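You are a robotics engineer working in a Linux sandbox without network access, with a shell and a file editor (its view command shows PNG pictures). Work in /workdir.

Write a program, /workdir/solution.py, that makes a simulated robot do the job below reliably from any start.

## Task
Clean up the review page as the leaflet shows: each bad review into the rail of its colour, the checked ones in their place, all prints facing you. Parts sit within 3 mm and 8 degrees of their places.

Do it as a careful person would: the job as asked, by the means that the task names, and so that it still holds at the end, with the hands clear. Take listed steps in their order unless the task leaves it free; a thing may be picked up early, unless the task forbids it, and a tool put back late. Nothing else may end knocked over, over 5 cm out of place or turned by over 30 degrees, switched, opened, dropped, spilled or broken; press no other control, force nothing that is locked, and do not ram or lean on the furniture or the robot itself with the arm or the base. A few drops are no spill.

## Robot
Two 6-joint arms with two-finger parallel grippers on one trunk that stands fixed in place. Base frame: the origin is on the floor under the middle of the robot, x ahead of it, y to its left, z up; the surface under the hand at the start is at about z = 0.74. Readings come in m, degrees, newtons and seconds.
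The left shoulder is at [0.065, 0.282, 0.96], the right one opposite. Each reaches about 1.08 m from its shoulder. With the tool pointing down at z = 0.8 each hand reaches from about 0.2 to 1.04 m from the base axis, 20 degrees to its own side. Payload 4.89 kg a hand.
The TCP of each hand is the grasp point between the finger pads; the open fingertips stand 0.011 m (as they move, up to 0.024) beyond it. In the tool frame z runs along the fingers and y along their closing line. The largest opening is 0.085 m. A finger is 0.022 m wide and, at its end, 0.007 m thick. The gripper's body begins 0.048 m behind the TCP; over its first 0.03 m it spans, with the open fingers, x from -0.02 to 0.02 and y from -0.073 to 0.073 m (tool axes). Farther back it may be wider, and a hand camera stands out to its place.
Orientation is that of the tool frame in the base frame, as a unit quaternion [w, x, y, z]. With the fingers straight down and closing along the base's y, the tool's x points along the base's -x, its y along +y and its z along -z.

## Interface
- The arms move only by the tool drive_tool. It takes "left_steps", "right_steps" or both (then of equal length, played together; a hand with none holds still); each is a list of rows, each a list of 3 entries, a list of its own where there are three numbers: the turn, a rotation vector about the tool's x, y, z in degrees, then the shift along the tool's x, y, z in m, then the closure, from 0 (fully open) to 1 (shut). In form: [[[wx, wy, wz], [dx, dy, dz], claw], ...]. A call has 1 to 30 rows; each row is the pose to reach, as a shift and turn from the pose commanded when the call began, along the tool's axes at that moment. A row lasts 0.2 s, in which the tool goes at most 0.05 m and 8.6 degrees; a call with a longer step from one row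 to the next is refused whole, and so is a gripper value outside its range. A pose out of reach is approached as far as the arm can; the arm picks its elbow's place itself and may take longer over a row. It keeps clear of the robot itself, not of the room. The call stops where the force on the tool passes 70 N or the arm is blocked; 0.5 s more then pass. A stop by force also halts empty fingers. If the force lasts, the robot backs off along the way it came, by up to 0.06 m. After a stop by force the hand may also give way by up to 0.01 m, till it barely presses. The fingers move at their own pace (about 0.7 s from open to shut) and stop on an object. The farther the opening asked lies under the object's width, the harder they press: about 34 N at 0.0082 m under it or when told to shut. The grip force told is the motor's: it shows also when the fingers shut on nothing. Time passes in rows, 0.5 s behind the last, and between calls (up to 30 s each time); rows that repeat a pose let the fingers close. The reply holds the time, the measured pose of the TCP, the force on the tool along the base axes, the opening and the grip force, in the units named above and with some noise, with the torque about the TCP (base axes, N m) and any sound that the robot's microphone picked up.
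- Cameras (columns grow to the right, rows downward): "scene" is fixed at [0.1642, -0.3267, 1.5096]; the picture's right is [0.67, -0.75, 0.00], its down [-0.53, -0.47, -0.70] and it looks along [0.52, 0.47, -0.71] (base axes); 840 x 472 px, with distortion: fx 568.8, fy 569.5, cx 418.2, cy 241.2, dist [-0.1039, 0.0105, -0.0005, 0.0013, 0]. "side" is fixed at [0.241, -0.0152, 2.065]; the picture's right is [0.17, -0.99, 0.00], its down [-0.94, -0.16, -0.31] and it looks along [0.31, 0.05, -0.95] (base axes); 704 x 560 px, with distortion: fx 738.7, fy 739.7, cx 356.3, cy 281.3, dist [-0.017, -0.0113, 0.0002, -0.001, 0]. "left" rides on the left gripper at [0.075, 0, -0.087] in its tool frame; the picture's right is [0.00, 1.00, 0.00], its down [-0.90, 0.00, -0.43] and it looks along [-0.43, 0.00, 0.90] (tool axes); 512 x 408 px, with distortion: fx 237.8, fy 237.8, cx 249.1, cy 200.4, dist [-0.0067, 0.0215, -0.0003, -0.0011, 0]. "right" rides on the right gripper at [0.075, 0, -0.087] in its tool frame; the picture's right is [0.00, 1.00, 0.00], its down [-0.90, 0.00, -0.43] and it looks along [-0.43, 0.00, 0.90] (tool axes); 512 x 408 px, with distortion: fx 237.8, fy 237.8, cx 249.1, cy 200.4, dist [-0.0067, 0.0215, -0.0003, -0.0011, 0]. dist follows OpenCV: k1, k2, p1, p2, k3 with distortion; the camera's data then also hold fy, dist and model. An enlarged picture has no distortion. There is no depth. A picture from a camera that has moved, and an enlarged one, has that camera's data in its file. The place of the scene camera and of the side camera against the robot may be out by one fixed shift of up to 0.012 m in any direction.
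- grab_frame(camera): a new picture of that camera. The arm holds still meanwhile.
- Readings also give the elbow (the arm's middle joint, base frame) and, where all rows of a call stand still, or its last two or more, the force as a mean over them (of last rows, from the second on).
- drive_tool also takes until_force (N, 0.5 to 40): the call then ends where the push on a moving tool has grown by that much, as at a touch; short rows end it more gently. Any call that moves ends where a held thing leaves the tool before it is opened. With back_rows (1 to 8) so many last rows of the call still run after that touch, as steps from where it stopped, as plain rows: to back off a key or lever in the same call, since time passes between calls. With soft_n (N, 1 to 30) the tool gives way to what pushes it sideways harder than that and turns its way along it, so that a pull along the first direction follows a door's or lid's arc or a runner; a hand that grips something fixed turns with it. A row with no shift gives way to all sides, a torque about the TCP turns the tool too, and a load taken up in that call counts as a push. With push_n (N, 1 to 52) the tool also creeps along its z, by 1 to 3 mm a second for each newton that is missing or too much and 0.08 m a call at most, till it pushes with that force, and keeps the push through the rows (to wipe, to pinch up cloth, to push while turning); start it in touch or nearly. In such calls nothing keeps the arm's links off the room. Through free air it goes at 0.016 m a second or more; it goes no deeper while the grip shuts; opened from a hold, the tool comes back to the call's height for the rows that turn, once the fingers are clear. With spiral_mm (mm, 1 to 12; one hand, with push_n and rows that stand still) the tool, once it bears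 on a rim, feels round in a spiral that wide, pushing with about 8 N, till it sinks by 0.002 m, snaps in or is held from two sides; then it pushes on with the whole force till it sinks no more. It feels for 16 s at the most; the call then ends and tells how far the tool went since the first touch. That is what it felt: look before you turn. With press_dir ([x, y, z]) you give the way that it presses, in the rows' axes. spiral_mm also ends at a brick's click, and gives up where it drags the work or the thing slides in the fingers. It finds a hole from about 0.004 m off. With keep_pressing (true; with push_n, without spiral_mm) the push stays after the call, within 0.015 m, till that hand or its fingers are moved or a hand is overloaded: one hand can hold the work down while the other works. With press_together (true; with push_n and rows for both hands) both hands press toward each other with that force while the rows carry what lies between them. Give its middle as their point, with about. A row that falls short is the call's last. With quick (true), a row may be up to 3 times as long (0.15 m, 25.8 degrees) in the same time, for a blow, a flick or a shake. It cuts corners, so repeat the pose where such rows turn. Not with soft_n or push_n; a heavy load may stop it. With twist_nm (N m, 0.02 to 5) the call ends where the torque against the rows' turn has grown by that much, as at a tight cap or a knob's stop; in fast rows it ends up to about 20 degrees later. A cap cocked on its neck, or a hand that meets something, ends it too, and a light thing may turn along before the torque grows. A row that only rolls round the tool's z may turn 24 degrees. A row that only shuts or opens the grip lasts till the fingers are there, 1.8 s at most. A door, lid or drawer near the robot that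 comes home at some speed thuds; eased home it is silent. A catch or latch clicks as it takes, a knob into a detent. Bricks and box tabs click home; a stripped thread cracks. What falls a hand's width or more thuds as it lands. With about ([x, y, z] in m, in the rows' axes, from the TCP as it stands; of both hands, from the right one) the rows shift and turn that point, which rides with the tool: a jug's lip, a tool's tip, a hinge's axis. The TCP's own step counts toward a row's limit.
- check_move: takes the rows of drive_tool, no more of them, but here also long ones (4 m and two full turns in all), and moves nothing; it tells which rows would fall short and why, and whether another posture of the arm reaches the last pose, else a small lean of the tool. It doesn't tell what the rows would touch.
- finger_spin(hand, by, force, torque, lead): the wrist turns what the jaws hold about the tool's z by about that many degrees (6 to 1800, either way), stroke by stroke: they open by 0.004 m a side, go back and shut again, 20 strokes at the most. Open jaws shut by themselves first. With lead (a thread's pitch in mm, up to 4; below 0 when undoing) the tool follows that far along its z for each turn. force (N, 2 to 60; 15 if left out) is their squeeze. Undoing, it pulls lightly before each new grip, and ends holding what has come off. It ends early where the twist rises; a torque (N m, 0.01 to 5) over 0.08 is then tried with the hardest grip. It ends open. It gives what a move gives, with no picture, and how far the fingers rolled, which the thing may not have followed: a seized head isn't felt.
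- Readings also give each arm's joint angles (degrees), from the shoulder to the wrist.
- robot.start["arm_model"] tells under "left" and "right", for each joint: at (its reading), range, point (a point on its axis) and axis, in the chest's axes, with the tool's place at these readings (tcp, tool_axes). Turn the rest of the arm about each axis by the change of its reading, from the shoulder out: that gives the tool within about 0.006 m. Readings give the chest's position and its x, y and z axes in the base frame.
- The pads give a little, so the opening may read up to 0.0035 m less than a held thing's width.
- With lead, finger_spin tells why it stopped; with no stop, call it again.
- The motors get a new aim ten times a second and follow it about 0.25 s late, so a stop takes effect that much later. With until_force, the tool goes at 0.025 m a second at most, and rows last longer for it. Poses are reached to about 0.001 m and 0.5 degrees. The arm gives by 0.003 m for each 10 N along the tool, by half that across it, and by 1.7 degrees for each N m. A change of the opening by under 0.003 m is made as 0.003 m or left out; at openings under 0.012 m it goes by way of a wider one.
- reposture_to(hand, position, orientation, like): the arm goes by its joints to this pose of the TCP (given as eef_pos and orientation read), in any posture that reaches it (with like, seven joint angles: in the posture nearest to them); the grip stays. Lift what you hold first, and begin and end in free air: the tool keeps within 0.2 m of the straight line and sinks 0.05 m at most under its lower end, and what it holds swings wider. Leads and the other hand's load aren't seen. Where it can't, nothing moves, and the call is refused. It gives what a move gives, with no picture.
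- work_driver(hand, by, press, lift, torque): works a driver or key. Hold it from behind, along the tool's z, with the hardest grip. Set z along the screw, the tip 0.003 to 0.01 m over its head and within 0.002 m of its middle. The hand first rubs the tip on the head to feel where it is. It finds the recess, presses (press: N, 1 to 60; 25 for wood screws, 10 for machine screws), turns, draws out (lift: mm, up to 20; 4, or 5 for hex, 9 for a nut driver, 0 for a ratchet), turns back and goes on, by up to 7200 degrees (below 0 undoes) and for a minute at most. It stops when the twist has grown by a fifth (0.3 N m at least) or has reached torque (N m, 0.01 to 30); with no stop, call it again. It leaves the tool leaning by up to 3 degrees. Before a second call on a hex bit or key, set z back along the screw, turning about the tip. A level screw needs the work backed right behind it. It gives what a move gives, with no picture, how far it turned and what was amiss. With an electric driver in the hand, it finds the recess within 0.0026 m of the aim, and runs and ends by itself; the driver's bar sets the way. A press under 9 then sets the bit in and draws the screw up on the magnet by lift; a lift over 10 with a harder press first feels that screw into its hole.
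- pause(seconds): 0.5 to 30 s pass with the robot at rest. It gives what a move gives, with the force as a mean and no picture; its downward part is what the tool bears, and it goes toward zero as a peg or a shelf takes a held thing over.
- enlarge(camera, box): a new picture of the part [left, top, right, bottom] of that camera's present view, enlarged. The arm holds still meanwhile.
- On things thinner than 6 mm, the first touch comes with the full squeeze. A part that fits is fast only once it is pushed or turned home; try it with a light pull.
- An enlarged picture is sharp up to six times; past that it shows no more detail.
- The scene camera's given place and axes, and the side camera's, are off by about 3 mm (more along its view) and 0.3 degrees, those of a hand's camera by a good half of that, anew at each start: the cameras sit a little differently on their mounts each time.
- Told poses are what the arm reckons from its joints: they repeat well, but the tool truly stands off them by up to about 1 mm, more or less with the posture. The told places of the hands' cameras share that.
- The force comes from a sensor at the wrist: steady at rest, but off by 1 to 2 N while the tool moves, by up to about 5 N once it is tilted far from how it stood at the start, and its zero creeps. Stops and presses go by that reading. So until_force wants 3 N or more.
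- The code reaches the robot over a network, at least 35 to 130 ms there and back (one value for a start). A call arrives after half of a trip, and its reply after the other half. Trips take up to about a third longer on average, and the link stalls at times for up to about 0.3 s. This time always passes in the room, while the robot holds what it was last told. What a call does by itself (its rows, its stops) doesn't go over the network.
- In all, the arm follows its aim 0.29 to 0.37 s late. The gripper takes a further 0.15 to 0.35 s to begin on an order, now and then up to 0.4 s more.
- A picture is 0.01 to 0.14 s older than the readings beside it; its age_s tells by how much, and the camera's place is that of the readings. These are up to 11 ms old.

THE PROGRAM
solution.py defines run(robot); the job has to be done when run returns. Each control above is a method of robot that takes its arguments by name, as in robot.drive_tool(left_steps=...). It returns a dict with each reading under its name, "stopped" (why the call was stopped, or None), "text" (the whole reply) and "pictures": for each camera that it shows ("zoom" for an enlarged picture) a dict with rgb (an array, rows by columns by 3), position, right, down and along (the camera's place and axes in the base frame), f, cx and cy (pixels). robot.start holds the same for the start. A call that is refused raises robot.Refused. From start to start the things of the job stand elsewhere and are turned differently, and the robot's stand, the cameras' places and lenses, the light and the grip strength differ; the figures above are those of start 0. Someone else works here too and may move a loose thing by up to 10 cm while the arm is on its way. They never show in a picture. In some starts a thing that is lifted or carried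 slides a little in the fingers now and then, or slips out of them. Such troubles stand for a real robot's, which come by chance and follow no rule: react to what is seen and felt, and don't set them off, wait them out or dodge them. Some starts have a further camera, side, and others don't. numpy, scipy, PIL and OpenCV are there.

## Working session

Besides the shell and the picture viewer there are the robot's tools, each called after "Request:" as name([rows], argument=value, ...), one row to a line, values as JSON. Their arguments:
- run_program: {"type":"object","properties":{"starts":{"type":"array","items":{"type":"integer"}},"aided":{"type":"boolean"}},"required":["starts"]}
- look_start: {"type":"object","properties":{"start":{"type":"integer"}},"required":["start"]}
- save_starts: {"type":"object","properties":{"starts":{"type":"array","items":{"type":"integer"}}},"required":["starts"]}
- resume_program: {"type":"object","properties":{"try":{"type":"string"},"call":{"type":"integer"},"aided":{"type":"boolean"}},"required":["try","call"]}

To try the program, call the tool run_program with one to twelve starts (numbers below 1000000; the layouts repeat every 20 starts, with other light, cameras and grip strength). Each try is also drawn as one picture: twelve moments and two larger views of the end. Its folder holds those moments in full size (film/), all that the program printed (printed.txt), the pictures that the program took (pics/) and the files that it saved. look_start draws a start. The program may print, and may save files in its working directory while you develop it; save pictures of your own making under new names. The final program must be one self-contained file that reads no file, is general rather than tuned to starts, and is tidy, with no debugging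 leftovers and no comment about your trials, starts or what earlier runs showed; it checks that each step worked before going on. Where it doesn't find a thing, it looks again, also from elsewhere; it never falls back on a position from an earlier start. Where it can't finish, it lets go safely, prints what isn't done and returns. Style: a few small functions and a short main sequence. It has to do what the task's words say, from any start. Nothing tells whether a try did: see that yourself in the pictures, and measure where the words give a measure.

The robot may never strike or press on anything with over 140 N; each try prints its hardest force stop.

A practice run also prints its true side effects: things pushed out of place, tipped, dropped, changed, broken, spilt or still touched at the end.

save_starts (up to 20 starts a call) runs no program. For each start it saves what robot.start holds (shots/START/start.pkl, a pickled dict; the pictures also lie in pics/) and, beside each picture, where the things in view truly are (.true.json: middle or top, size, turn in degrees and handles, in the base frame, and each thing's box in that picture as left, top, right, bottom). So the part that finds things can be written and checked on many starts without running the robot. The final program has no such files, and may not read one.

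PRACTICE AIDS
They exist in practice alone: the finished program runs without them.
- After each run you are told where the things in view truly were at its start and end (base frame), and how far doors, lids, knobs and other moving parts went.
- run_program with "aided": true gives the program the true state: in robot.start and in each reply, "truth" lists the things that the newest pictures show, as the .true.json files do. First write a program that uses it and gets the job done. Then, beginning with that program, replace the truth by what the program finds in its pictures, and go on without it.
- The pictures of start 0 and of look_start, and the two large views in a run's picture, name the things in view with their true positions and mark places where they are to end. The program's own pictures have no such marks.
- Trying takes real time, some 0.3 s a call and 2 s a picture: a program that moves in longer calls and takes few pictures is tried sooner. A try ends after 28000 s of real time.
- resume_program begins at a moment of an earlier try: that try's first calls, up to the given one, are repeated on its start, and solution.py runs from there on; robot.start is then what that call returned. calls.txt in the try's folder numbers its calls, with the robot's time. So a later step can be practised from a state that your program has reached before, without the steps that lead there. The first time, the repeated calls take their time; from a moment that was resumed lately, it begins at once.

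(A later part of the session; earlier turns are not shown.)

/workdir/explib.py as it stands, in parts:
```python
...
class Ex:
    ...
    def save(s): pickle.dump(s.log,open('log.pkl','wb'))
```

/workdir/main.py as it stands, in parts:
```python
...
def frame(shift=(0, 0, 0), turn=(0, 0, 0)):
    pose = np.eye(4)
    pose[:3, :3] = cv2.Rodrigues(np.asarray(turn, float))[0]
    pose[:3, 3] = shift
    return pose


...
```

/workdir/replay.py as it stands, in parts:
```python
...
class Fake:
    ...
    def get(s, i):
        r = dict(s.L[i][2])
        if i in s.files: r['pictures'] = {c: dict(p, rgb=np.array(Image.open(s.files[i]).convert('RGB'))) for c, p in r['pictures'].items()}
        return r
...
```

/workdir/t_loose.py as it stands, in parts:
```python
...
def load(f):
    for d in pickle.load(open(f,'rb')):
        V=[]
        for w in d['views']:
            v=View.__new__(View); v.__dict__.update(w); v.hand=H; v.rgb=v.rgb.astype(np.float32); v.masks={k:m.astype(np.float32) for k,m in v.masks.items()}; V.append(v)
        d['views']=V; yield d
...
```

```bash
cd /workdir && sed -n 286,310p runs/016_start101/out.txt | cut -c1-200; cat > show.py <<'EOF'
"""show.py run out cols call..: montage of the pictures of these calls"""
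import sys, numpy as np, cv2
from replay import Fake
from PIL import Image
F=Fake(sys.argv[1]); cols=int(sys.argv[3]); ims=[]
for c in sys.argv[4:]:
    im=np.array(Image.open(F.files[int(c)]).convert('RGB'))
    im=cv2.resize(im,(512,int(512*im.shape[0]/im.shape[1])),interpolation=cv2.INTER_AREA)
    pad=np.zeros((420,512,3),np.uint8); h=min(420,im.shape[0]); pad[:h]=im[:h]
    cv2.putText(pad,c,(4,18),cv2.FONT_HERSHEY_SIMPLEX,0.6,(255,0,255),2); ims.append(pad)
while len(ims)%cols: ims.append(np.zeros_like(ims[0]))
Image.fromarray(np.vstack([np.hstack(ims[i:i+cols]) for i in range(0,len(ims),cols)])).save(sys.argv[2])
EOF
cat > calls.py <<'EOF'
"""calls.py run first last: the calls in short"""
import sys,pickle,numpy as np
L=pickle.load(open(sys.argv[1]+'/log.pkl','rb'))
for i in range(int(sys.argv[2]),int(sys.argv[3])+1):
    n,kw,r=L[i]
    if n=='check_move': continue
    h=[k[:-6] for k in kw if k.endswith('_steps')] or [kw.get('camera','left')]
    h=h[0]
    o={k:v for k,v in kw.items() if not k.endswith('_steps')}
    rows=kw.get(h+'_steps')
    print(i,n,h,len(rows) if rows else '',o,'pos',r.get(h+'_eef_pos'),'q',r.get(h+'_orientation'),'F',r.get(h+'_force'),'w',r.get(h+'_width'),(r.get('stopped') or '')[:70])
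EOF
```

```text
      pic 424
  relocate page [-0.53 -0.2 ] 0.07 0.81
  over [ 0.18  0.03 19.77]
  pushed [ 0.41 -0.3   1.17]
      pic 431
  relocate page [0.34 0.13] 0.15 0.89
      pic 432
read page [0.    0.031] green 1.593
  misfit [-0. -0.  1.] [-0.2 -0.4  0.1] [1.   0.76 0.46 0.48]
move green left holder [0.068 0.062] False
      pic 436
  relocate holder [0.7  0.41] -1.92 0.67
      pic 443
  held [  0.   -2.5 -30. ] 0.74 [ -0.2  -3.8 -28.4] [ 0.2 -0.  -0. ] 0.45
      pic 445
  relocate page [-0.42 -0.04] 0.06 0.85
  over [-0.02 -0.31 19.37]
  pushed [ 0.24  0.19 -3.17]
      pic 452
  relocate page [ 0.38 -0.11] 0.12 0.85
      pic 453
read page [ 0.    -0.031] green 1.404
  misfit [-0.  -0.  -1.6] [ 0.9 -0.3 -0.4] [0.6  0.38 0.46 0.47]
move green left holder [ 0.068 -0.062] True
staged move [ 0.046 -0.007]
```

```bash
cd /workdir && python show.py runs/016_start101 /tmp/a.png 3 443 445 452 453 432 436; python calls.py runs/016_start101 436 453
```

```text
436 grab_frame left  {'camera': 'left'} pos None q None F None w None 
437 drive_tool left 2 {} pos [0.6631, -0.0778, 0.8505] q [-0.001, -0.696, 0.718, 0.002] F [-0.1, -0.1, 0.3] w 0.0244 
438 drive_tool left 7 {'until_force': 6} pos [0.6629, -0.0772, 0.7999] q [0.001, -0.697, 0.717, -0.002] F [0.1, -0.3, 0.4] w 0.0244 
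439 drive_tool left 2 {} pos [0.6624, -0.0772, 0.8] q [0.001, -0.697, 0.717, -0.002] F [-0.4, 0.1, 0.2] w 0.012 
440 drive_tool left 5 {} pos [0.6623, -0.0773, 0.8252] q [0.001, -0.697, 0.717, -0.002] F [0.1, -0.1, -0.7] w 0.012 
442 drive_tool left 9 {} pos [0.6179, 0.0774, 0.9246] q [0.002, -0.706, 0.708, -0.001] F [0.2, -0.3, -0.3] w 0.012 
443 enlarge left  {'camera': 'left', 'box': [166, 120, 346, 330]} pos None q None F None w None 
444 drive_tool left 4 {} pos [0.6511, 0.0806, 0.8921] q [0.004, 0.71, -0.705, 0.004] F [0.2, 0.1, 0.2] w 0.012 
445 grab_frame left  {'camera': 'left'} pos None q None F None w None 
446 drive_tool left 4 {'until_force': 5} pos [0.6505, 0.0811, 0.877] q [0.0, 0.71, -0.705, 0.005] F [0.0, 0.1, -0.1] w 0.012 
447 drive_tool left 8 {'until_force': 5} pos [0.6509, 0.0812, 0.8545] q [-0.002, 0.71, -0.705, 0.001] F [-0.1, 0.0, 0.0] w 0.012 
448 drive_tool left 2 {} pos [0.6508, 0.0812, 0.8545] q [-0.002, 0.71, -0.705, 0.001] F [0.1, -0.1, 0.3] w 0.0239 
449 drive_tool left 5 {} pos [0.6502, 0.0815, 0.9045] q [-0.002, 0.71, -0.705, 0.001] F [0.1, 0.0, -0.2] w 0.0239 
451 drive_tool left 17 {} pos [0.611, 0.0772, 0.9228] q [0.174, 0.0, 0.985, -0.002] F [0.4, -0.4, -0.3] w 0.0853 
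452 grab_frame left  {'camera': 'left'} pos None q None F None w None 
453 enlarge left  {'camera': 'left', 'box': [176, 100, 336, 228]} pos None q None F None w None 
```

View /tmp/a.png

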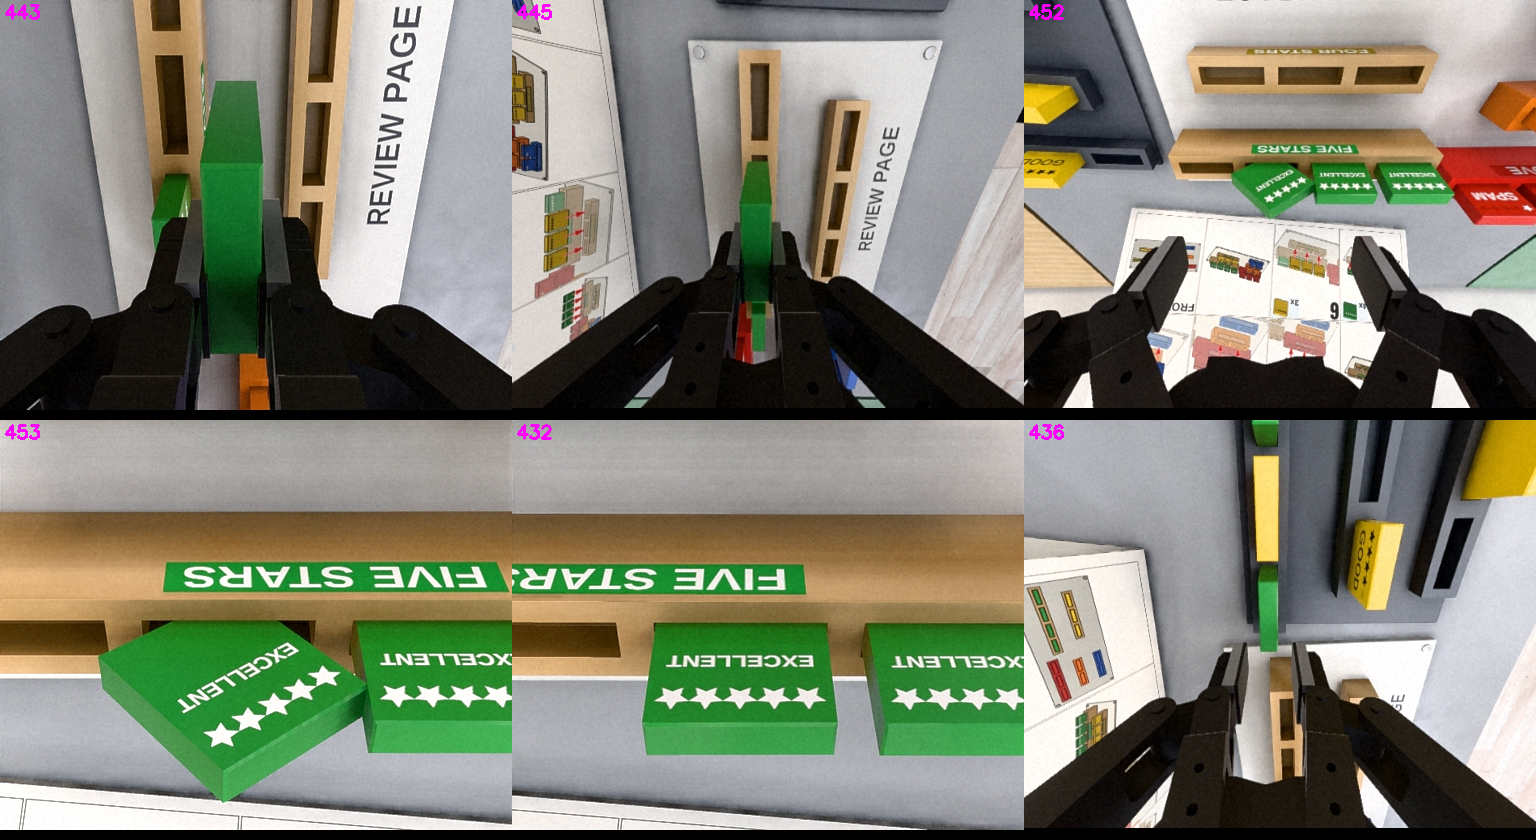

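```bash
cd /workdir && cat held_truth.py t_held.py | head -80; python - <<'EOF'
import pickle,numpy as np
L=pickle.load(open('runs/016_start101/log.pkl','rb'))
for i in (436,443,445,452):
    for t in L[i][2].get('truth',[]):
        if 'green' in t['name'] or 'excel' in t['name'].lower(): print(i,t['name'],t['centre'],t.get('tilt'),t.get('turn'))
print(L[443][2].get('truth')[0])
EOF
grep -h "held" runs/01[3-6]*/out.txt | grep -v "##" | grep -v Trouble | awk '{print $NF}' | sort -n | awk '{a[NR]=$1} END {print NR, a[1],a[2],a[3],a[4],a[5],a[6],a[7],a[8],a[10],a[15],a[20],a[int(NR*0.1)],a[int(NR/2)]}'
```

```text
import pickle,sys,numpy as np
for run in sys.argv[1:]:
    L=pickle.load(open(run+'/log.pkl','rb')); last=None
    for i,(n,kw,r) in enumerate(L):
        if 'left_eef_pos' in r: last=r
        if n=='enlarge' and 0.007<last[kw['camera']+'_width']<0.016 and r.get('truth'):
            p=np.array(last[kw['camera']+'_eef_pos'])
            t=min(r['truth'],key=lambda t:np.linalg.norm(np.array(t['centre'])-p))
            d=((np.array(t['centre'])-p)*1000+[0,0,19]).round(1)
            if t['tilt']>1 or abs(d).max()>2.6: print(run,i,t['name'],d,t['tilt'],t['yaw'],t['size'])
import main,pickle,numpy as np,sys,io,contextlib
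from main import *
class H: mount=np.eye(4)
D=pickle.load(open('/tmp/held.pkl','rb'))
for d in D: d['view'].hand=H
for shrink in ((0,0.0002,0.0014),(0,0.0005,0.0014),(0,0.0008,0.0014),(0,0.0011,0.0014),(0.0004,0.0008,0.0014),(0,0.0008,0.001)):
    main.TILE_OUTLINE=TILE-shrink; R={}
    for d in D:
        with contextlib.redirect_stdout(io.StringIO()): p=measure_held(d['view'],d['tile'],d['colour'])
        e=inv(d['tile'])@p
        if d['first'] and e[2,3]>-0.003: R.setdefault((d['run'][5:],d['hand']),[]).append(np.r_[e[:3,3]*1000,np.degrees(turn_of(e))[0],(p[:3,3]-d['truth']['centre'])*1000])
    print(shrink)
    if len(R)<=0:
        for k,v in R.items(): print('  ',k,len(v),np.mean(v,0).round(2),np.std(v,0).round(2))
    M=np.array([np.mean(v,0) for v in R.values()]); print('   all',M.mean(0).round(2),M.std(0).round(2))
{'name': 'fake review tile', 'centre': [0.605, 0.317, 0.799], 'size': [0.05, 0.012, 0.058], 'yaw': -89.0, 'tilt': 0, 'foot_top_z': [0.77, 0.828]}
320 0.29 0.3 0.45 0.48 0.48 0.5 0.52 0.54 0.58 0.91 0.92 0.96 1.0
```

```bash
cd /workdir && python held_truth.py runs/01[2-6]* | cut -c1-150 | head -70; grep "held \[" runs/01[3-6]*/out.txt | awk '$NF<0.92' | cut -c1-160
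```

```text
runs/014_start14/out.txt:  held [0.  0.  0.5] 0.97 [-0.2 -0.3  0.7] [ 0.5 -0.1  0. ] 0.91
runs/014_start15/out.txt:  held [0.  1.5 2.5] 0.5 [-0.1 -0.6  7.3] [ 0.2 -0.   0. ] 0.48
runs/014_start15/out.txt:  held [ 0.  -1.5 -1.5] 0.5 [-0.4  0.3  4.4] [ 0.1 -0.  -0. ] 0.54
runs/014_start15/out.txt:  held [ 0.  -3.  -5.5] 0.5 [ 0.3 -1.9 -1.8] [-0.3  0.   0. ] 0.58
runs/014_start15/out.txt:  held [0.  3.  3.5] 0.5 [-0.2  0.5 12.3] [ 0.4 -0.   0. ] 0.56
runs/014_start15/out.txt:  held [ 0.  -2.5 -5. ] 0.5 [-0.2 -1.9 -2.5] [-0.1 -0.   0. ] 0.48
runs/014_start15/out.txt:  held [ 0.  -1.  -2.5] 0.5 [ 0.1 -0.2 -0.4] [-0.2  0.   0. ] 0.5
runs/015_start116/out.txt:  held [0.  3.5 1.5] 0.5 [-1.   4.3  0.4] [-0.2 -0.  -0. ] 0.3
runs/015_start116/out.txt:  held [ 0.  -0.5  0.5] 0.5 [ 0.  -0.5  0.8] [-0.1 -0.   0. ] 0.29
runs/016_start101/out.txt:  held [  0.   -2.5 -30. ] 0.74 [ -0.2  -3.8 -28.4] [ 0.2 -0.  -0. ] 0.45
runs/016_start122/out.txt:  held [0. 0. 1.] 0.99 [-0.6  0.5  0.8] [-0.5  0.  -0. ] 0.89
runs/016_start122/out.txt:  held [0.  2.5 4. ] 0.5 [ 0.4 -0.3  5.8] [ 0.1 -0.   0. ] 0.58
runs/016_start122/out.txt:  held [  0.   -8.  -12.5] 0.52 [  0.   -1.6 -21.7] [-0. -0.  0.] 0.52
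runs/016_start126/out.txt:  held [0. 0. 1.] 0.97 [-0.2  0.   1.3] [-0.5 -0.1  0. ] 0.88
runs/016_start128/out.txt:  held [ 0.   1.  -0.5] 0.98 [ 0.2  0.6 -0.3] [-0.1 -0.1  0.1] 0.91Traceback (most recent call last):
  File "/workdir/held_truth.py", line 3, in <module>
    L=pickle.load(open(run+'/log.pkl','rb')); last=None
                  ~~~~^^^^^^^^^^^^^^^^^^^^^
FileNotFoundError: [Errno 2] No such file or directory: 'runs/012_start0/log.pkl'
```

```bash
cd /workdir && python held_truth.py runs/01[3-6]* | cut -c1-150 | head -70; for r in 015_start116 016_start122; do grep -B1 "held \[" runs/$r/out.txt | grep -B1 -E " 0\.[0-7][0-9]?$" ; done
```

```text
runs/013_start9 318 five-star tile [-0.4 -0.3 -2.7] 0 -90.0 [0.05, 0.012, 0.058]
runs/013_start9 448 four-star tile [-0.3 -1.5 -8.4] 1 -90.0 [0.05, 0.012, 0.058]
runs/013_start9 455 four-star tile [ 0.  -0.2 -8.4] 1 -90.0 [0.05, 0.012, 0.058]
runs/014_start10 643 fake review tile [-0.8 -1.4 -3.4] 1 -90.0 [0.05, 0.012, 0.058]
runs/014_start11 281 five-star tile [  0.5  -0.3 -11.2] 0 -90.0 [0.05, 0.012, 0.058]
runs/014_start15 1156 four-star tile [-0.7  0.  25.1] 1 -90.0 [0.05, 0.012, 0.058]
runs/014_start15 1162 four-star tile [-1.   0.3 26.7] 1 -90.0 [0.05, 0.012, 0.058]
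runs/014_start15 1169 four-star tile [ 0.1  0.3 26.4] 0 -90.0 [0.05, 0.012, 0.058]
runs/014_start15 1269 four-star tile [-0.9  0.4 24.7] 1 -90.0 [0.05, 0.012, 0.058]
runs/014_start15 1275 four-star tile [-0.5 -0.8 26.5] 0 -90.0 [0.05, 0.012, 0.058]
runs/014_start15 1282 four-star tile [-0.4 -0.4 26.5] 0 -90.0 [0.05, 0.012, 0.058]
runs/014_start19 146 spam tile [ 0.6  0.3 -5.4] 0 -90.0 [0.05, 0.012, 0.058]
runs/014_start5 518 four-star tile [ -0.5  -1.1 -25.6] 0 -90.0 [0.05, 0.012, 0.058]
runs/015_start116 181 spam tile [-0.2  1.3  2.5] 5 -90.0 [0.05, 0.012, 0.058]
runs/015_start116 188 spam tile [0.7 1.8 2.7] 5 -90.0 [0.05, 0.012, 0.058]
runs/015_start119 605 complaint tile [ 1.4 -2.8  0.5] 0 -90.0 [0.05, 0.012, 0.058]
runs/015_start119 633 five-star tile [ 0.6 -3.1  1.2] 0 -90.0 [0.05, 0.012, 0.058]
runs/015_start119 992 five-star tile [ 0.8 -1.4 -5.5] 2 -90.0 [0.05, 0.012, 0.058]
runs/015_start119 1013 four-star tile [  0.8  -1.2 -14.6] 1 -90.0 [0.05, 0.012, 0.058]
runs/016_start101 352 five-star tile [-0.5  1.4 -5.3] 1 -90.0 [0.05, 0.012, 0.058]
runs/016_start101 443 five-star tile [  0.1 -11.4   0.4] 0 -90.0 [0.05, 0.012, 0.058]
runs/016_start122 1015 four-star tile [-0.1 -0.6 24.5] 1 -90.0 [0.05, 0.012, 0.058]
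runs/016_start122 1022 four-star tile [-0.3 -1.  25.2] 1 -90.0 [0.05, 0.012, 0.058]
runs/016_start122 1029 four-star tile [-0.3 -0.7 38.6] 1 -90.0 [0.05, 0.012, 0.058]
      pic 181
  held [0.  3.5 1.5] 0.5 [-1.   4.3  0.4] [-0.2 -0.  -0. ] 0.3
--
      pic 188
  held [ 0.  -0.5  0.5] 0.5 [ 0.  -0.5  0.8] [-0.1 -0.   0. ] 0.29
      pic 1015
  held [0.  2.5 4. ] 0.5 [ 0.4 -0.3  5.8] [ 0.1 -0.   0. ] 0.58
--
      pic 1029
  held [  0.   -8.  -12.5] 0.52 [  0.   -1.6 -21.7] [-0. -0.  0.] 0.52
```

```bash
cd /workdir && python calls.py runs/016_start122 755 775 | cut -c1-220; grep -n "pic" runs/016_start122/out.txt | awk '{print $3}' | awk '$1>750 && $1<1035' | tr '\n' ' '; python - <<'EOF'
import pickle,numpy as np
L=pickle.load(open('runs/016_start122/log.pkl','rb'))
for i in range(750,1060):
    T=[t for t in L[i][2].get('truth',[]) or [] if 'four-star' in t['name']]
    if T and L[i][2]['pictures']: print(i,[(t['centre'],t['tilt']) for t in T])
EOF
```

```text
755 grab_frame right  {'camera': 'right'} pos None q None F None w None 
757 drive_tool right 15 {} pos [0.5777, -0.3265, 1.0202] q [0.0, 0.001, 1.0, 0.001] F [0.8, -0.4, 0.0] w 0.0851 
758 grab_frame right  {'camera': 'right'} pos None q None F None w None 
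760 drive_tool right 15 {} pos [0.5439, -0.3318, 0.8593] q [-0.001, 0.718, -0.697, 0.001] F [-0.1, -0.2, -0.1] w 0.0235 
761 grab_frame right  {'camera': 'right'} pos None q None F None w None 
762 drive_tool right 2 {} pos [0.5428, -0.3315, 0.8502] q [-0.002, 0.718, -0.697, 0.002] F [-0.3, -0.4, 1.1] w 0.0235 
763 drive_tool right 7 {'until_force': 6} pos [0.5429, -0.3316, 0.7999] q [0.001, 0.718, -0.696, -0.003] F [-0.3, -0.9, -0.2] w 0.0235 
764 drive_tool right 2 {} pos [0.543, -0.3315, 0.7999] q [0.005, 0.717, -0.697, -0.001] F [-0.7, -0.9, 0.0] w 0.0121 
765 drive_tool right 5 {} pos [0.5428, -0.3315, 0.8255] q [0.005, 0.717, -0.697, -0.001] F [0.2, -0.1, -1.0] w 0.0121 
767 drive_tool right 15 {} pos [0.5414, 0.02, 0.9257] q [-0.001, 0.708, -0.706, -0.002] F [-0.2, -0.3, -0.4] w 0.0121 
768 enlarge right  {'camera': 'right', 'box': [166, 120, 346, 330]} pos None q None F None w None 
769 drive_tool right 5 {} pos [0.5766, 0.0194, 0.8418] q [0.001, -0.705, 0.709, 0.001] F [0.5, -0.2, 1.9] w 0.0 staged drop
770 drive_tool right 4 {} pos [0.5759, 0.019, 0.9041] q [0.002, -0.705, 0.709, 0.001] F [-0.1, -0.4, -0.1] w 0.0 stopped in row 3 (right hand): the held thing left the tool; the comma
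771 drive_tool right 2 {} pos [0.5761, 0.019, 0.9042] q [0.001, -0.705, 0.709, 0.001] F [-0.2, -0.3, -0.2] w 0.024 
773 drive_tool right 4 {} pos [0.5557, 0.019, 0.9651] q [-0.003, 0.708, -0.706, -0.001] F [0.4, -0.4, -0.7] w 0.0851 
774 grab_frame right  {'camera': 'right'} pos None q None F None w None 
751 755 758 761 768 774 778 781 785 788 792 795 799 802 805 810 813 817 821 824 828 832 835 839 842 846 853 856 859 862 866 870 874 877 880 884 888 891 895 898 902 905 909 912 915 920 923 927 931 934 938 942 945 949 952 956 963 966 969 972 976 980 984 987 990 995 998 1001 1009 1011 1015 1017 1022 1024 1029 1031 750 [([0.543, -0.331, 0.781], 0), ([0.608, -0.268, 0.781], 4), ([0.678, -0.296, 0.781], 0)]
751 [([0.543, -0.331, 0.781], 0), ([0.608, -0.268, 0.781], 4), ([0.678, -0.296, 0.781], 0)]
755 [([0.543, -0.331, 0.781], 0), ([0.608, -0.268, 0.781], 4), ([0.678, -0.296, 0.781], 0)]
758 [([0.543, -0.331, 0.781], 0), ([0.608, -0.268, 0.781], 4), ([0.678, -0.296, 0.781], 0)]
761 [([0.543, -0.331, 0.781], 0), ([0.608, -0.268, 0.781], 4), ([0.678, -0.296, 0.781], 0)]
768 [([0.542, 0.021, 0.907], 1), ([0.608, -0.268, 0.781], 3), ([0.678, -0.296, 0.781], 0)]
774 [([0.575, 0.021, 0.789], 0), ([0.608, -0.268, 0.781], 3), ([0.678, -0.296, 0.781], 0)]
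778 [([0.575, 0.021, 0.789], 0), ([0.608, -0.268, 0.781], 3), ([0.678, -0.296, 0.781], 0)]
781 [([0.575, 0.021, 0.789], 0), ([0.608, -0.268, 0.781], 3), ([0.678, -0.296, 0.781], 0)]
785 [([0.575, 0.021, 0.789], 0), ([0.608, -0.268, 0.781], 3), ([0.678, -0.296, 0.781], 0)]
788 [([0.575, 0.021, 0.789], 0), ([0.608, -0.268, 0.781], 3), ([0.678, -0.296, 0.781], 0)]
792 [([0.575, 0.021, 0.789], 0), ([0.608, -0.268, 0.781], 3), ([0.678, -0.296, 0.781], 0)]
795 [([0.575, 0.021, 0.789], 0), ([0.608, -0.268, 0.781], 3), ([0.678, -0.296, 0.781], 0)]
799 [([0.575, 0.021, 0.789], 0), ([0.608, -0.268, 0.781], 3), ([0.678, -0.296, 0.781], 0)]
802 [([0.575, 0.021, 0.789], 0), ([0.608, -0.268, 0.781], 3), ([0.678, -0.296, 0.781], 0)]
805 [([0.575, 0.021, 0.789], 0), ([0.608, -0.268, 0.781], 3), ([0.678, -0.296, 0.781], 0)]
810 [([0.575, 0.021, 0.789], 0), ([0.608, -0.268, 0.781], 3), ([0.678, -0.296, 0.781], 0)]
813 [([0.575, 0.021, 0.789], 0), ([0.608, -0.268, 0.781], 3), ([0.678, -0.296, 0.781], 0)]
817 [([0.575, 0.021, 0.789], 0), ([0.608, -0.268, 0.781], 3), ([0.678, -0.296, 0.781], 0)]
821 [([0.575, 0.021, 0.789], 0), ([0.608, -0.268, 0.781], 3), ([0.678, -0.296, 0.781], 0)]
824 [([0.575, 0.021, 0.789], 0), ([0.608, -0.268, 0.781], 3), ([0.678, -0.296, 0.781], 0)]
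828 [([0.575, 0.021, 0.789], 0), ([0.608, -0.268, 0.781], 3), ([0.678, -0.296, 0.781], 0)]
832 [([0.575, 0.021, 0.789], 0), ([0.608, -0.268, 0.781], 3), ([0.678, -0.296, 0.781], 0)]
835 [([0.575, 0.021, 0.789], 0), ([0.608, -0.268, 0.781], 3), ([0.678, -0.296, 0.781], 0)]
839 [([0.575, 0.021, 0.789], 0), ([0.608, -0.268, 0.781], 3), ([0.678, -0.296, 0.781], 0)]
842 [([0.575, 0.021, 0.789], 0), ([0.608, -0.268, 0.781], 3), ([0.678, -0.296, 0.781], 0)]
846 [([0.575, 0.021, 0.789], 0), ([0.608, -0.268, 0.781], 3), ([0.678, -0.296, 0.781], 0)]
853 [([0.575, 0.021, 0.789], 0), ([0.608, -0.268, 0.781], 3), ([0.678, -0.296, 0.781], 0)]
856 [([0.575, 0.021, 0.789], 0), ([0.608, -0.268, 0.781], 3), ([0.678, -0.296, 0.781], 0)]
859 [([0.575, 0.021, 0.789], 0), ([0.608, -0.268, 0.781], 3), ([0.678, -0.296, 0.781], 0)]
862 [([0.575, 0.021, 0.789], 0), ([0.608, -0.268, 0.781], 3), ([0.678, -0.296, 0.781], 0)]
866 [([0.575, 0.021, 0.789], 0), ([0.608, -0.268, 0.781], 3), ([0.678, -0.296, 0.781], 0)]
870 [([0.575, 0.021, 0.789], 0), ([0.608, -0.268, 0.781], 3), ([0.678, -0.296, 0.781], 0)]
874 [([0.575, 0.021, 0.789], 0), ([0.608, -0.268, 0.781], 3), ([0.678, -0.296, 0.781], 0)]
877 [([0.575, 0.021, 0.789], 0), ([0.608, -0.268, 0.781], 3), ([0.678, -0.296, 0.781], 0)]
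880 [([0.575, 0.021, 0.789], 0), ([0.608, -0.268, 0.781], 3), ([0.678, -0.296, 0.781], 0)]
884 [([0.575, 0.021, 0.789], 0), ([0.608, -0.268, 0.781], 3), ([0.678, -0.296, 0.781], 0)]
888 [([0.575, 0.021, 0.789], 0), ([0.608, -0.268, 0.781], 3), ([0.678, -0.296, 0.781], 0)]
891 [([0.575, 0.021, 0.789], 0), ([0.608, -0.268, 0.781], 3), ([0.678, -0.296, 0.781], 0)]
895 [([0.575, 0.021, 0.789], 0), ([0.608, -0.268, 0.781], 3), ([0.678, -0.296, 0.781], 0)]
898 [([0.575, 0.021, 0.789], 0), ([0.608, -0.268, 0.781], 3), ([0.678, -0.296, 0.781], 0)]
902 [([0.575, 0.021, 0.789], 0), ([0.608, -0.268, 0.781], 3), ([0.678, -0.296, 0.781], 0)]
905 [([0.575, 0.021, 0.789], 0), ([0.608, -0.268, 0.781], 3), ([0.678, -0.296, 0.781], 0)]
909 [([0.575, 0.021, 0.789], 0), ([0.608, -0.268, 0.781], 3), ([0.678, -0.296, 0.781], 0)]
912 [([0.575, 0.021, 0.789], 0), ([0.608, -0.268, 0.781], 3), ([0.678, -0.296, 0.781], 0)]
915 [([0.575, 0.021, 0.789], 0), ([0.608, -0.268, 0.781], 3), ([0.678, -0.296, 0.781], 0)]
920 [([0.575, 0.021, 0.789], 0), ([0.608, -0.268, 0.781], 3), ([0.678, -0.296, 0.781], 0)]
923 [([0.575, 0.021, 0.789], 0), ([0.608, -0.268, 0.781], 3), ([0.678, -0.296, 0.781], 0)]
927 [([0.575, 0.021, 0.789], 0), ([0.608, -0.268, 0.781], 3), ([0.678, -0.296, 0.781], 0)]
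931 [([0.575, 0.021, 0.789], 0), ([0.608, -0.268, 0.781], 3), ([0.678, -0.296, 0.781], 0)]
934 [([0.575, 0.021, 0.789], 0), ([0.608, -0.268, 0.781], 3), ([0.678, -0.296, 0.781], 0)]
938 [([0.575, 0.021, 0.789], 0), ([0.608, -0.268, 0.781], 3), ([0.678, -0.296, 0.781], 0)]
942 [([0.575, 0.021, 0.789], 0), ([0.608, -0.268, 0.781], 3), ([0.678, -0.296, 0.781], 0)]
945 [([0.575, 0.021, 0.789], 0), ([0.608, -0.268, 0.781], 3), ([0.678, -0.296, 0.781], 0)]
949 [([0.575, 0.021, 0.789], 0), ([0.608, -0.268, 0.781], 3), ([0.678, -0.296, 0.781], 0)]
952 [([0.575, 0.021, 0.789], 0), ([0.608, -0.268, 0.781], 3), ([0.678, -0.296, 0.781], 0)]
956 [([0.575, 0.021, 0.789], 0), ([0.608, -0.268, 0.781], 3), ([0.678, -0.296, 0.781], 0)]
963 [([0.575, 0.021, 0.789], 0), ([0.608, -0.268, 0.781], 3), ([0.678, -0.296, 0.781], 0)]
966 [([0.575, 0.021, 0.789], 0), ([0.608, -0.268, 0.781], 3), ([0.678, -0.296, 0.781], 0)]
969 [([0.575, 0.021, 0.789], 0), ([0.608, -0.268, 0.781], 3), ([0.678, -0.296, 0.781], 0)]
972 [([0.575, 0.021, 0.789], 0), ([0.608, -0.268, 0.781], 3), ([0.678, -0.296, 0.781], 0)]
976 [([0.575, 0.021, 0.789], 0), ([0.608, -0.268, 0.781], 3), ([0.678, -0.296, 0.781], 0)]
980 [([0.575, 0.021, 0.789], 0), ([0.608, -0.268, 0.781], 3), ([0.678, -0.296, 0.781], 0)]
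984 [([0.575, 0.021, 0.789], 0), ([0.608, -0.268, 0.781], 3), ([0.678, -0.296, 0.781], 0)]
987 [([0.575, 0.021, 0.789], 0), ([0.608, -0.268, 0.781], 3), ([0.678, -0.296, 0.781], 0)]
990 [([0.575, 0.021, 0.789], 0), ([0.608, -0.268, 0.781], 3), ([0.678, -0.296, 0.781], 0)]
995 [([0.575, 0.021, 0.789], 0), ([0.608, -0.268, 0.781], 3), ([0.678, -0.296, 0.781], 0)]
998 [([0.575, 0.021, 0.789], 0), ([0.608, -0.268, 0.781], 3), ([0.678, -0.296, 0.781], 0)]
1001 [([0.575, 0.021, 0.789], 0), ([0.608, -0.268, 0.781], 3), ([0.678, -0.296, 0.781], 0)]
1009 [([0.575, 0.021, 0.789], 0), ([0.541, 0.02, 0.906], 0), ([0.678, -0.296, 0.781], 0)]
1011 [([0.575, 0.021, 0.789], 0), ([0.577, 0.022, 0.847], 0), ([0.678, -0.296, 0.781], 0)]
1015 [([0.575, 0.021, 0.789], 0), ([0.54, 0.02, 0.93], 1), ([0.678, -0.296, 0.781], 0)]
1017 [([0.576, 0.021, 0.789], 1), ([0.576, 0.022, 0.847], 0), ([0.678, -0.296, 0.781], 0)]
1022 [([0.575, 0.021, 0.789], 0), ([0.541, 0.019, 0.93], 1), ([0.678, -0.296, 0.781], 0)]
1024 [([0.576, 0.021, 0.789], 1), ([0.576, 0.02, 0.847], 1), ([0.678, -0.296, 0.781], 0)]
1029 [([0.541, 0.021, 0.887], 1), ([0.54, 0.02, 0.945], 1), ([0.678, -0.296, 0.781], 0)]
1031 [([0.576, 0.024, 0.804], 1), ([0.575, 0.022, 0.862], 1), ([0.678, -0.296, 0.781], 0)]
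1044 [([0.514, -0.039, 0.777], 0), ([0.514, -0.039, 0.835], 0), ([0.678, -0.296, 0.781], 0)]
1047 [([0.514, -0.039, 0.777], 0), ([0.514, -0.039, 0.835], 0), ([0.678, -0.296, 0.781], 0)]
1050 [([0.514, -0.039, 0.777], 0), ([0.514, -0.039, 0.835], 0), ([0.678, -0.296, 0.781], 0)]
1057 [([0.514, -0.039, 0.777], 0), ([0.514, -0.039, 0.835], 0), ([0.542, 0.022, 0.905], 0)]
1059 [([0.514, -0.039, 0.777], 0), ([0.514, -0.039, 0.835], 0), ([0.576, 0.021, 0.822], 0)]
```

```bash
cd /workdir && python calls.py runs/016_start101 612 628 | cut -c1-260; python - <<'EOF'
import pickle,numpy as np
L=pickle.load(open('runs/016_start101/log.pkl','rb'))
print(L[622][2]['text'])
print(np.round([[*r[0],*r[1]] for r in L[622][1]['left_steps']],3))
for i in range(608,623):
    r=L[i][2]
    if 'left_joint angles' in r: print(i,r['left_joint angles'],r['left_elbow'], r['right_eef_pos'])
for t in L[0][2]['truth']: 
    if 'tile' not in t['name']: print(t)
EOF
```

```text
612 enlarge left  {'camera': 'left', 'box': [162, 159, 332, 295]} pos None q None F None w None 
614 drive_tool left 20 {} pos [0.4773, 0.1074, 0.841] q [0.384, 0.011, 0.923, -0.004] F [-0.4, -1.3, -0.2] w 0.0244 
615 drive_tool left 2 {} pos [0.4782, 0.1078, 0.813] q [0.384, 0.011, 0.923, -0.005] F [-0.5, -1.1, -0.3] w 0.0244 
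616 drive_tool left 7 {'until_force': 6} pos [0.5127, 0.1068, 0.7781] q [0.382, 0.013, 0.924, 0.0] F [-0.7, -1.1, -0.7] w 0.0244 
617 drive_tool left 2 {} pos [0.5126, 0.1068, 0.778] q [0.382, 0.013, 0.924, 0.0] F [-0.9, -1.3, -0.7] w 0.012 
618 drive_tool left 5 {} pos [0.5127, 0.1065, 0.803] q [0.382, 0.013, 0.924, 0.0] F [-0.2, -1.4, -1.0] w 0.012 
619 drive_tool left 20 {} pos [0.5181, 0.0477, 0.821] q [-0.382, 0.003, 0.924, 0.0] F [-1.6, -0.3, 1.8] w 0.012 
620 drive_tool left 20 {'until_force': 4} pos [0.5174, 0.0484, 0.7752] q [-0.383, 0.003, 0.924, 0.001] F [-1.5, -0.1, 2.9] w 0.012 stopped in row 18 (left hand): the force on the tool changed by as muc
621 drive_tool left 2 {} pos [0.5174, 0.0484, 0.7752] q [-0.384, 0.001, 0.923, 0.005] F [-1.5, -0.4, 2.4] w 0.0239 
622 drive_tool left 5 {} pos [0.5289, 0.0468, 0.7999] q [-0.395, 0.003, 0.918, 0.004] F [-3.5, -0.3, 3.0] w 0.0239 stopped in row 5 (left hand): the force on the tool passed its limit a
624 drive_tool left 20 {} pos [0.5026, 0.0477, 0.9607] q [-0.039, -0.642, 0.765, -0.025] F [0.0, -0.6, 0.2] w 0.0853 
625 drive_tool left 3 {} pos [0.4975, 0.0481, 0.9648] q [0.001, 0.708, -0.706, -0.001] F [-0.5, -0.2, 0.0] w 0.0853 
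626 grab_frame left  {'camera': 'left'} pos None q None F None w None 
628 drive_tool left 4 {} pos [0.5213, -0.0262, 0.9249] q [0.001, 0.708, -0.706, -0.001] F [-0.4, -0.2, 0.5] w 0.0853 
time_s: 868.1
left_eef_pos: [0.5289, 0.0468, 0.7999]
left_orientation: [-0.395, 0.003, 0.918, 0.004]
left_force: [-3.5, -0.3, 3.0]
left_moment: [0.07, -0.47, -0.07]
left_width: 0.0239
left_finger_force: 0.0
left_joint angles: [19.9, 49.8, 0.0, 70.5, 75.3, 76.3, 13.9]
left_elbow: [0.363, 0.303, 1.2349]
right_eef_pos: [0.4811, -0.56, 1.0796]
right_orientation: [-0.003, -0.001, 1.0, -0.002]
right_force: [0.3, 0.4, -0.8]
right_moment: [-0.03, 0.03, -0.01]
right_width: 0.0853
right_finger_force: 0.0
right_joint angles: [-35.8, -8.6, 0.0, 107.1, 98.3, 90.4, -35.8]
right_elbow: [0.0129, -0.377, 1.3802]
left joints allow a turn about the tool's z of: [180.0, -160.0]
chest position: [0.0003, 0.0, 0.9601]
chest axes: [[1.0, 0.0, -0.0003], [0.0, 1.0, -0.0001], [0.0003, 0.0001, 1.0]]
stops so far: 1, the hardest at 81 N
stopped in row 5 (left hand): the force on the tool passed its limit at 81 N (the readings are from after the stop); the commanded pose is now the measured one
[[-0.     0.     0.     0.     0.    -0.013]
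 [-0.     0.     0.    -0.     0.    -0.025]
 [-0.     0.     0.    -0.     0.    -0.038]
 [-0.     0.     0.    -0.    -0.    -0.05 ]
 [-0.     0.     0.    -0.    -0.    -0.05 ]]
610 [11.1, 8.8, 0.0, 114.1, 123.0, 90.2, -79.0] [0.1229, 0.4012, 1.3799] [0.4808, -0.5602, 1.0797]
614 [31.6, 29.8, 0.0, 137.8, 208.6, 111.0, 22.3] [0.2359, 0.303, 1.3288] [0.4807, -0.5602, 1.0798]
615 [31.5, 35.3, 0.0, 137.3, 213.7, 110.9, 22.2] [0.2661, 0.286, 1.3071] [0.4807, -0.56, 1.0798]
616 [29.2, 42.4, 0.0, 132.4, 216.0, 109.6, 20.1] [0.3069, 0.274, 1.2739] [0.4808, -0.5602, 1.0798]
617 [29.2, 42.4, 0.0, 132.4, 216.0, 109.6, 20.1] [0.3069, 0.274, 1.2739] [0.4808, -0.5602, 1.0798]
618 [29.2, 37.8, 0.0, 133.1, 212.2, 109.6, 20.1] [0.284, 0.2869, 1.2961] [0.4808, -0.5602, 1.0797]
619 [20.1, 46.0, 0.0, 73.7, 76.6, 76.1, 14.2] [0.345, 0.308, 1.255] [0.4808, -0.5601, 1.0798]
620 [20.1, 49.3, 0.0, 75.2, 81.3, 76.1, 14.2] [0.3599, 0.303, 1.2369] [0.4808, -0.5602, 1.0798]
621 [20.2, 49.6, 0.0, 74.8, 80.8, 76.3, 14.5] [0.3609, 0.302, 1.2359] [0.4808, -0.5602, 1.0798]
622 [19.9, 49.8, 0.0, 70.5, 75.3, 76.3, 13.9] [0.363, 0.303, 1.2349] [0.4811, -0.56, 1.0796]
{'name': 'face plate', 'centre': [0.563, -0.585, 0.764], 'size': [0.27, 0.14, 0.02], 'yaw': -90.0, 'tilt': 0, 'foot_top_z': [0.754, 0.774]}
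```

```bash
cd /workdir && ls runs/016_start101; cat runs/016_start101/printed.txt | cut -c1-300 | head; python - <<'EOF'
import pickle,numpy as np,glob
L=pickle.load(open('runs/016_start101/log.pkl','rb'))
m=L[0][2]['arm_model']['left']
print(m)
for f in sorted(glob.glob('runs/01[3-6]*/log.pkl')):
    L=pickle.load(open(f,'rb'))
    lo=[]
    for i,(n,kw,r) in enumerate(L):
        for h in ('left','right'):
            if h+'_steps' in kw and n=='drive_tool' and h+'_joint angles' in r:
                j=r[h+'_joint angles']
                if j[4]<82: lo.append((i,h[0],j[3],j[4],j[5]))
        if 'passed its limit' in (r.get('stopped') or ''): print('STOP',f,i)
    if lo: print(f,sorted(lo,key=lambda a:a[3])[:4])
EOF
```

```text
calls.txt
film
film.png
log.pkl
out.txt
pics
printed.txt
solution.py
troubles 6 staged 8 pushes 16 cpu 85 | Done: all tiles sit in their places.
{'at': [-3.99, -7.32, 0.0, 101.54, 94.34, 90.02, -4.06], 'range': [[-170.0, 170.0], [-95.0, 112.0], [0.0, 0.0], [2.0, 164.0], [-66.0, 273.0], [-170.0, 170.0], [-175.0, 175.0]], 'point': [[0.06, 0.42, 0.0], [0.0696, 0.2823, 0.0], [0.0696, 0.2823, 0.0], [0.0065, 0.4092, 0.4215], [0.3965, 0.4365, 0.3927], [0.4053, 0.3098, 0.3927], [0.5053, 0.3168, 0.2929]], 'axis': [[0.0, 0.0, -1.0], [-0.0696, 0.9976, 0.0], [0.0, 0.0, 0.0], [-0.0696, 0.9976, 0.0], [0.0696, -0.9976, 0.0], [0.9976, 0.0696, 0.002], [-0.0019, -0.0005, 1.0]], 'slides': [False, False, False, False, False, False, False], 'tcp': [0.5056, 0.3169, 0.1508], 'tool_axes': [[-1.0, 0.0011, -0.0019], [0.0011, 1.0, 0.0005], [0.0019, 0.0005, -1.0]]}
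runs/015_start107/log.pkl [(415, 'r', 39.5, 56.4, 75.6), (419, 'r', 31.4, 57.4, 76.2), (416, 'r', 43.3, 62.8, 75.8), (418, 'r', 44.6, 65.9, 75.5)]
runs/015_start112/log.pkl [(620, 'l', 54.9, 70.6, 104.6), (750, 'l', 68.4, 75.3, 76.8), (623, 'l', 64.7, 76.6, 105.4), (747, 'l', 74.7, 77.9, 76.1)]
runs/015_start116/log.pkl [(1215, 'r', 17.7, 78.2, 90.0), (1035, 'r', 17.7, 78.3, 90.2), (1390, 'r', 18.1, 78.6, 89.9), (658, 'r', 18.1, 78.7, 90.3)]
runs/015_start119/log.pkl [(916, 'r', 45.7, 58.4, 72.0), (867, 'r', 45.9, 63.4, 72.1), (959, 'r', 42.6, 63.9, 87.5), (885, 'r', 43.9, 65.0, 88.2)]
STOP runs/016_start101/log.pkl 622
runs/016_start101/log.pkl [(398, 'l', 67.5, 70.2, 129.5), (596, 'l', 70.5, 73.1, 130.2), (592, 'l', 77.6, 73.9, 132.1), (395, 'l', 75.9, 74.5, 131.4)]
runs/016_start104/log.pkl [(659, 'r', 33.1, 70.2, 81.6)]
runs/016_start122/log.pkl [(452, 'l', 48.1, 64.2, 73.0), (449, 'l', 57.2, 68.2, 72.0), (493, 'l', 4.7, 71.2, 90.2), (450, 'l', 58.7, 72.5, 72.3)]
runs/016_start126/log.pkl [(395, 'l', 9.3, 72.9, 90.5), (206, 'l', 22.9, 80.6, 90.1), (365, 'l', 23.5, 81.1, 90.1), (202, 'l', 24.0, 81.3, 90.3)]
runs/016_start128/log.pkl [(216, 'l', 75.2, 74.1, 67.1), (220, 'l', 73.3, 78.7, 67.6), (217, 'l', 79.0, 81.4, 66.6)]
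```

```bash
cd /workdir && python - <<'EOF'
import pickle,numpy as np
L=pickle.load(open('runs/016_start101/log.pkl','rb'))
for i in (452,453,584,610,612,626,629,638,790):
    T=[t for t in L[i][2].get('truth',[]) or [] if ('five-star' in t['name'] or 'four-star' in t['name']) and t['centre'][1]>-0.03]
    print(i,[(t['name'][:4],t['centre'],t['tilt']) for t in T])
import main
from main import *
for i in (619,620,622):
    r=L[i][2]; w,x,y,z=r['left_orientation']; T=frame(r['left_eef_pos'],Rotation.from_quat([x,y,z,w]).as_rotvec())
    print(i,T[:3,:3].T.round(2).tolist())
EOF
grep -n "622\|621\|620" runs/016_start101/calls.txt | head
```

```text
452 [('five', [0.65, 0.202, 0.811], 0), ('five', [0.65, 0.14, 0.811], 0), ('five', [0.65, 0.078, 0.819], 40)]
453 [('five', [0.65, 0.202, 0.811], 0), ('five', [0.65, 0.14, 0.811], 0), ('five', [0.65, 0.078, 0.819], 40)]
584 [('five', [0.65, 0.202, 0.811], 0), ('four', [0.575, 0.171, 0.789], 0), ('four', [0.594, -0.022, 0.754], 90), ('five', [0.65, 0.14, 0.811], 0), ('five', [0.65, 0.078, 0.819], 39), ('five', [0.65, 0.016, 0.811], 0)]
610 [('five', [0.65, 0.202, 0.811], 0), ('four', [0.575, 0.171, 0.789], 0), ('four', [0.514, 0.108, 0.777], 180), ('five', [0.65, 0.14, 0.811], 0), ('five', [0.65, 0.078, 0.819], 39), ('five', [0.65, 0.016, 0.811], 0)]
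612 [('five', [0.65, 0.202, 0.811], 0), ('four', [0.575, 0.171, 0.789], 0), ('four', [0.514, 0.108, 0.777], 180), ('five', [0.65, 0.14, 0.811], 0), ('five', [0.65, 0.078, 0.819], 39), ('five', [0.65, 0.016, 0.811], 0)]
626 [('five', [0.65, 0.202, 0.811], 0), ('four', [0.575, 0.171, 0.789], 0), ('four', [0.517, 0.049, 0.773], 90), ('five', [0.65, 0.14, 0.811], 0), ('five', [0.65, 0.078, 0.819], 41), ('five', [0.65, 0.016, 0.811], 0)]
629 [('five', [0.65, 0.202, 0.811], 0), ('four', [0.575, 0.171, 0.789], 0), ('four', [0.517, 0.049, 0.773], 90), ('five', [0.65, 0.14, 0.811], 0), ('five', [0.65, 0.078, 0.819], 41), ('five', [0.65, 0.016, 0.811], 0)]
638 [('five', [0.65, 0.202, 0.811], 0), ('four', [0.575, 0.171, 0.789], 0), ('four', [0.517, 0.049, 0.773], 90), ('five', [0.65, 0.14, 0.811], 0), ('five', [0.65, 0.078, 0.819], 41), ('five', [0.65, 0.016, 0.811], 0)]
790 [('five', [0.65, 0.202, 0.811], 0), ('four', [0.575, 0.171, 0.789], 0), ('four', [0.575, 0.109, 0.789], 0), ('five', [0.65, 0.14, 0.811], 0), ('five', [0.65, 0.078, 0.819], 41), ('four', [0.575, 0.047, 0.789], 0), ('five', [0.65, 0.016, 0.811], 0)]
619 [[-0.71, 0.01, 0.71], [0.01, 1.0, -0.0], [-0.71, 0.0, -0.71]]
620 [[-0.71, 0.0, 0.71], [0.01, 1.0, -0.0], [-0.71, 0.0, -0.71]]
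622 [[-0.69, 0.0, 0.73], [0.01, 1.0, 0.0], [-0.73, 0.01, -0.69]]
467:467 622.4 s drive_tool
620:620 854.3 s drive_tool
621:621 856.0 s drive_tool
622:622 860.6 s drive_tool
```

```bash
cd /workdir && cat grab_loose.py; grep -h "relocate holder" runs/01[3-6]*/out.txt | awk '{print $NF}' | sort -n | uniq -c | tr '\n' ';'; echo; grep -h "relocate page" runs/01[3-6]*/out.txt | awk '{print $NF}' | sort -n | uniq -c | tr '\n' ';'; echo;  grep -h -A3 "staged move" runs/016*/out.txt | grep -E "staged move|relocate" | paste - - | cut -c1-110; python show.py runs/015_start116 /tmp/a.png 3 181 188 183
```

```text
"""Replay runs with their own code and keep the inputs of fit_outline, with the truth."""
import replay, pickle, sys, io, contextlib, copy, numpy as np, types, os
os.makedirs('loose',exist_ok=True)
for run in sys.argv[1:]:
    src=open(run+'/solution.py').read(); M=types.ModuleType('m'); exec(src[:src.index('\n_DROP =')],M.__dict__)
    F=replay.Fake(run); fo=M.fit_outline; fl=M.find_loose; out=[]; st={}
    def find(desk,colour): st['desk']=desk; return fl(desk,colour)
    def spy(views,colour,spot,solids,*a):
        V=[dict(v.__dict__,hand=None,told=v.pose,masks={colour:v.masks[colour]>0.5},rgb=v.rgb.astype(np.float16)) for v in views]
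        d=st['desk']; seats=[s.pose for s in d.slots if not s.colour]
        T=[t for j in range(F.i-12,F.i+1) for t in F.L[j][2].get('truth',[]) if t['name'].endswith('tile')]
        T=[t for t in T if all(np.linalg.norm(s.pose[:3,3]-t['centre'])>0.006 for s in d.slots if s.colour)]
        out.append(dict(run=run,i=F.i,views=V,colour=colour,spot=spot,solids=solids,seats=seats,truth=min(T,key=lambda t:np.linalg.norm(spot-t['centre']),default=None)))
        if len(out)>1 and all(o['truth'] is None for o in out[-4:]) and len(out)>=4: raise replay.End('lost')
        return fo(views,colour,spot,solids,*a)
    M.fit_outline=spy; M.find_loose=find
    with contextlib.redirect_stdout(io.StringIO()):
        try: M.run(F)
        except replay.End as e: print(e,file=sys.stderr)
    pickle.dump(out,open('loose/'+os.path.basename(run)+'.pkl','wb')); print(run,len(out))
      1 0.11;      1 0.13;      2 0.16;      1 0.17;      1 0.2;      1 0.21;      1 0.23;      1 0.25;      1 0.27;      2 0.32;      2 0.35;      1 0.36;      1 0.38;      1 0.39;      1 0.42;      1 0.43;      1 0.46;      1 0.47;      1 0.48;      1 0.53;      1 0.56;      1 0.57;      1 0.59;      1 0.6;      2 0.61;      1 0.62;      1 0.63;      2 0.64;      1 0.67;      3 0.68;      4 0.69;      1 0.7;      3 0.71;      2 0.72;      3 0.73;      4 0.74;      5 0.75;      4 0.76;      5 0.77;      3 0.78;      8 0.79;     16 0.8;      8 0.81;     10 0.82;     17 0.83;     11 0.84;     16 0.85;     17 0.86;     15 0.87;     12 0.88;     17 0.89;     14 0.9;      7 0.91;      5 0.92;     13 0.93;      8 0.94;      6 0.95;      8 0.96;      2 0.97;      1 0.98;
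      1 0.53;      1 0.56;      3 0.6;      5 0.61;      4 0.62;      1 0.63;      2 0.64;      5 0.65;      5 0.66;      5 0.67;      4 0.68;      6 0.69;      7 0.7;      9 0.71;     10 0.72;     12 0.73;     11 0.74;     22 0.75;     22 0.76;     20 0.77;     23 0.78;     23 0.79;     30 0.8;     35 0.81;     37 0.82;     32 0.83;     28 0.84;     56 0.85;     47 0.86;     52 0.87;     49 0.88;     49 0.89;     45 0.9;     39 0.91;     36 0.92;     28 0.93;     14 0.94;      5 0.95;      9 0.96;      9 0.97;      1 0.98;      1 0.99;
staged move [-0.001  0.013]	  relocate holder [ 0.95 -1.  ] -1.96 0.57
staged move [ 0.046 -0.007]	  relocate holder [0.51 0.44] -1.64 0.21
staged move [-0.068  0.031]	  relocate holder [ 0.31 -0.17] -1.71 0.46
staged move [0.    0.062]	  relocate holder [ 0.43 -0.29] -2.05 0.48
staged move [-0.043  0.026]	  relocate holder [ 0.62 -0.58] -5.71 0.2
staged move [0.068 0.031]	staged move [-0.061  0.033]
  relocate holder [-0.29 -0.58] -2.69 0.11	staged move [ 0.    -0.062]
  relocate holder [-0.26 -1.02] -4.75 0.39	staged move [ 0.055 -0.03 ]
  relocate holder [ 0.02 -1.37] 1.0 0.16	staged move [-0.049 -0.042]
  relocate holder [1.97 0.73] 1.36 0.13	staged move [-0.032 -0.033]
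  relocate holder [-0.82  0.57] -0.14 0.23	staged move [ 0.047 -0.03 ]
  relocate holder [ 0.13 -2.35] 1.33 0.17	staged move [0.    0.062]
  relocate holder [ 0.14 -1.44] 1.27 0.25	staged move [-0.074  0.015]
  relocate holder [ 0.14 -0.1 ] -0.09 0.16	staged move [0.068 0.031]
  relocate holder [-0.03  0.58] 2.27 0.42	staged move [ 0.067 -0.045]
  relocate holder [1.51 2.03] 1.95 0.32	staged move [-0.069  0.003]
  relocate holder [ 0.91 -2.12] 1.92 0.35	staged move [ 0.065 -0.017]
  relocate holder [ 2.24 -1.16] -2.23 0.36	staged move [-0.028 -0.002]
  relocate holder [0.15 1.49] -2.31 0.27	staged move [0.    0.062]
  relocate holder [ 0.17 -2.61] -2.32 0.35	staged move [-0.068  0.   ]
  relocate holder [ 1.77 -0.08] -0.48 0.43	staged move [ 0.    -0.062]
  relocate holder [-0.07  0.59] -0.47 0.38	staged move [0.068 0.   ]
  relocate holder [-0.25 -0.84] -0.45 0.47	
```

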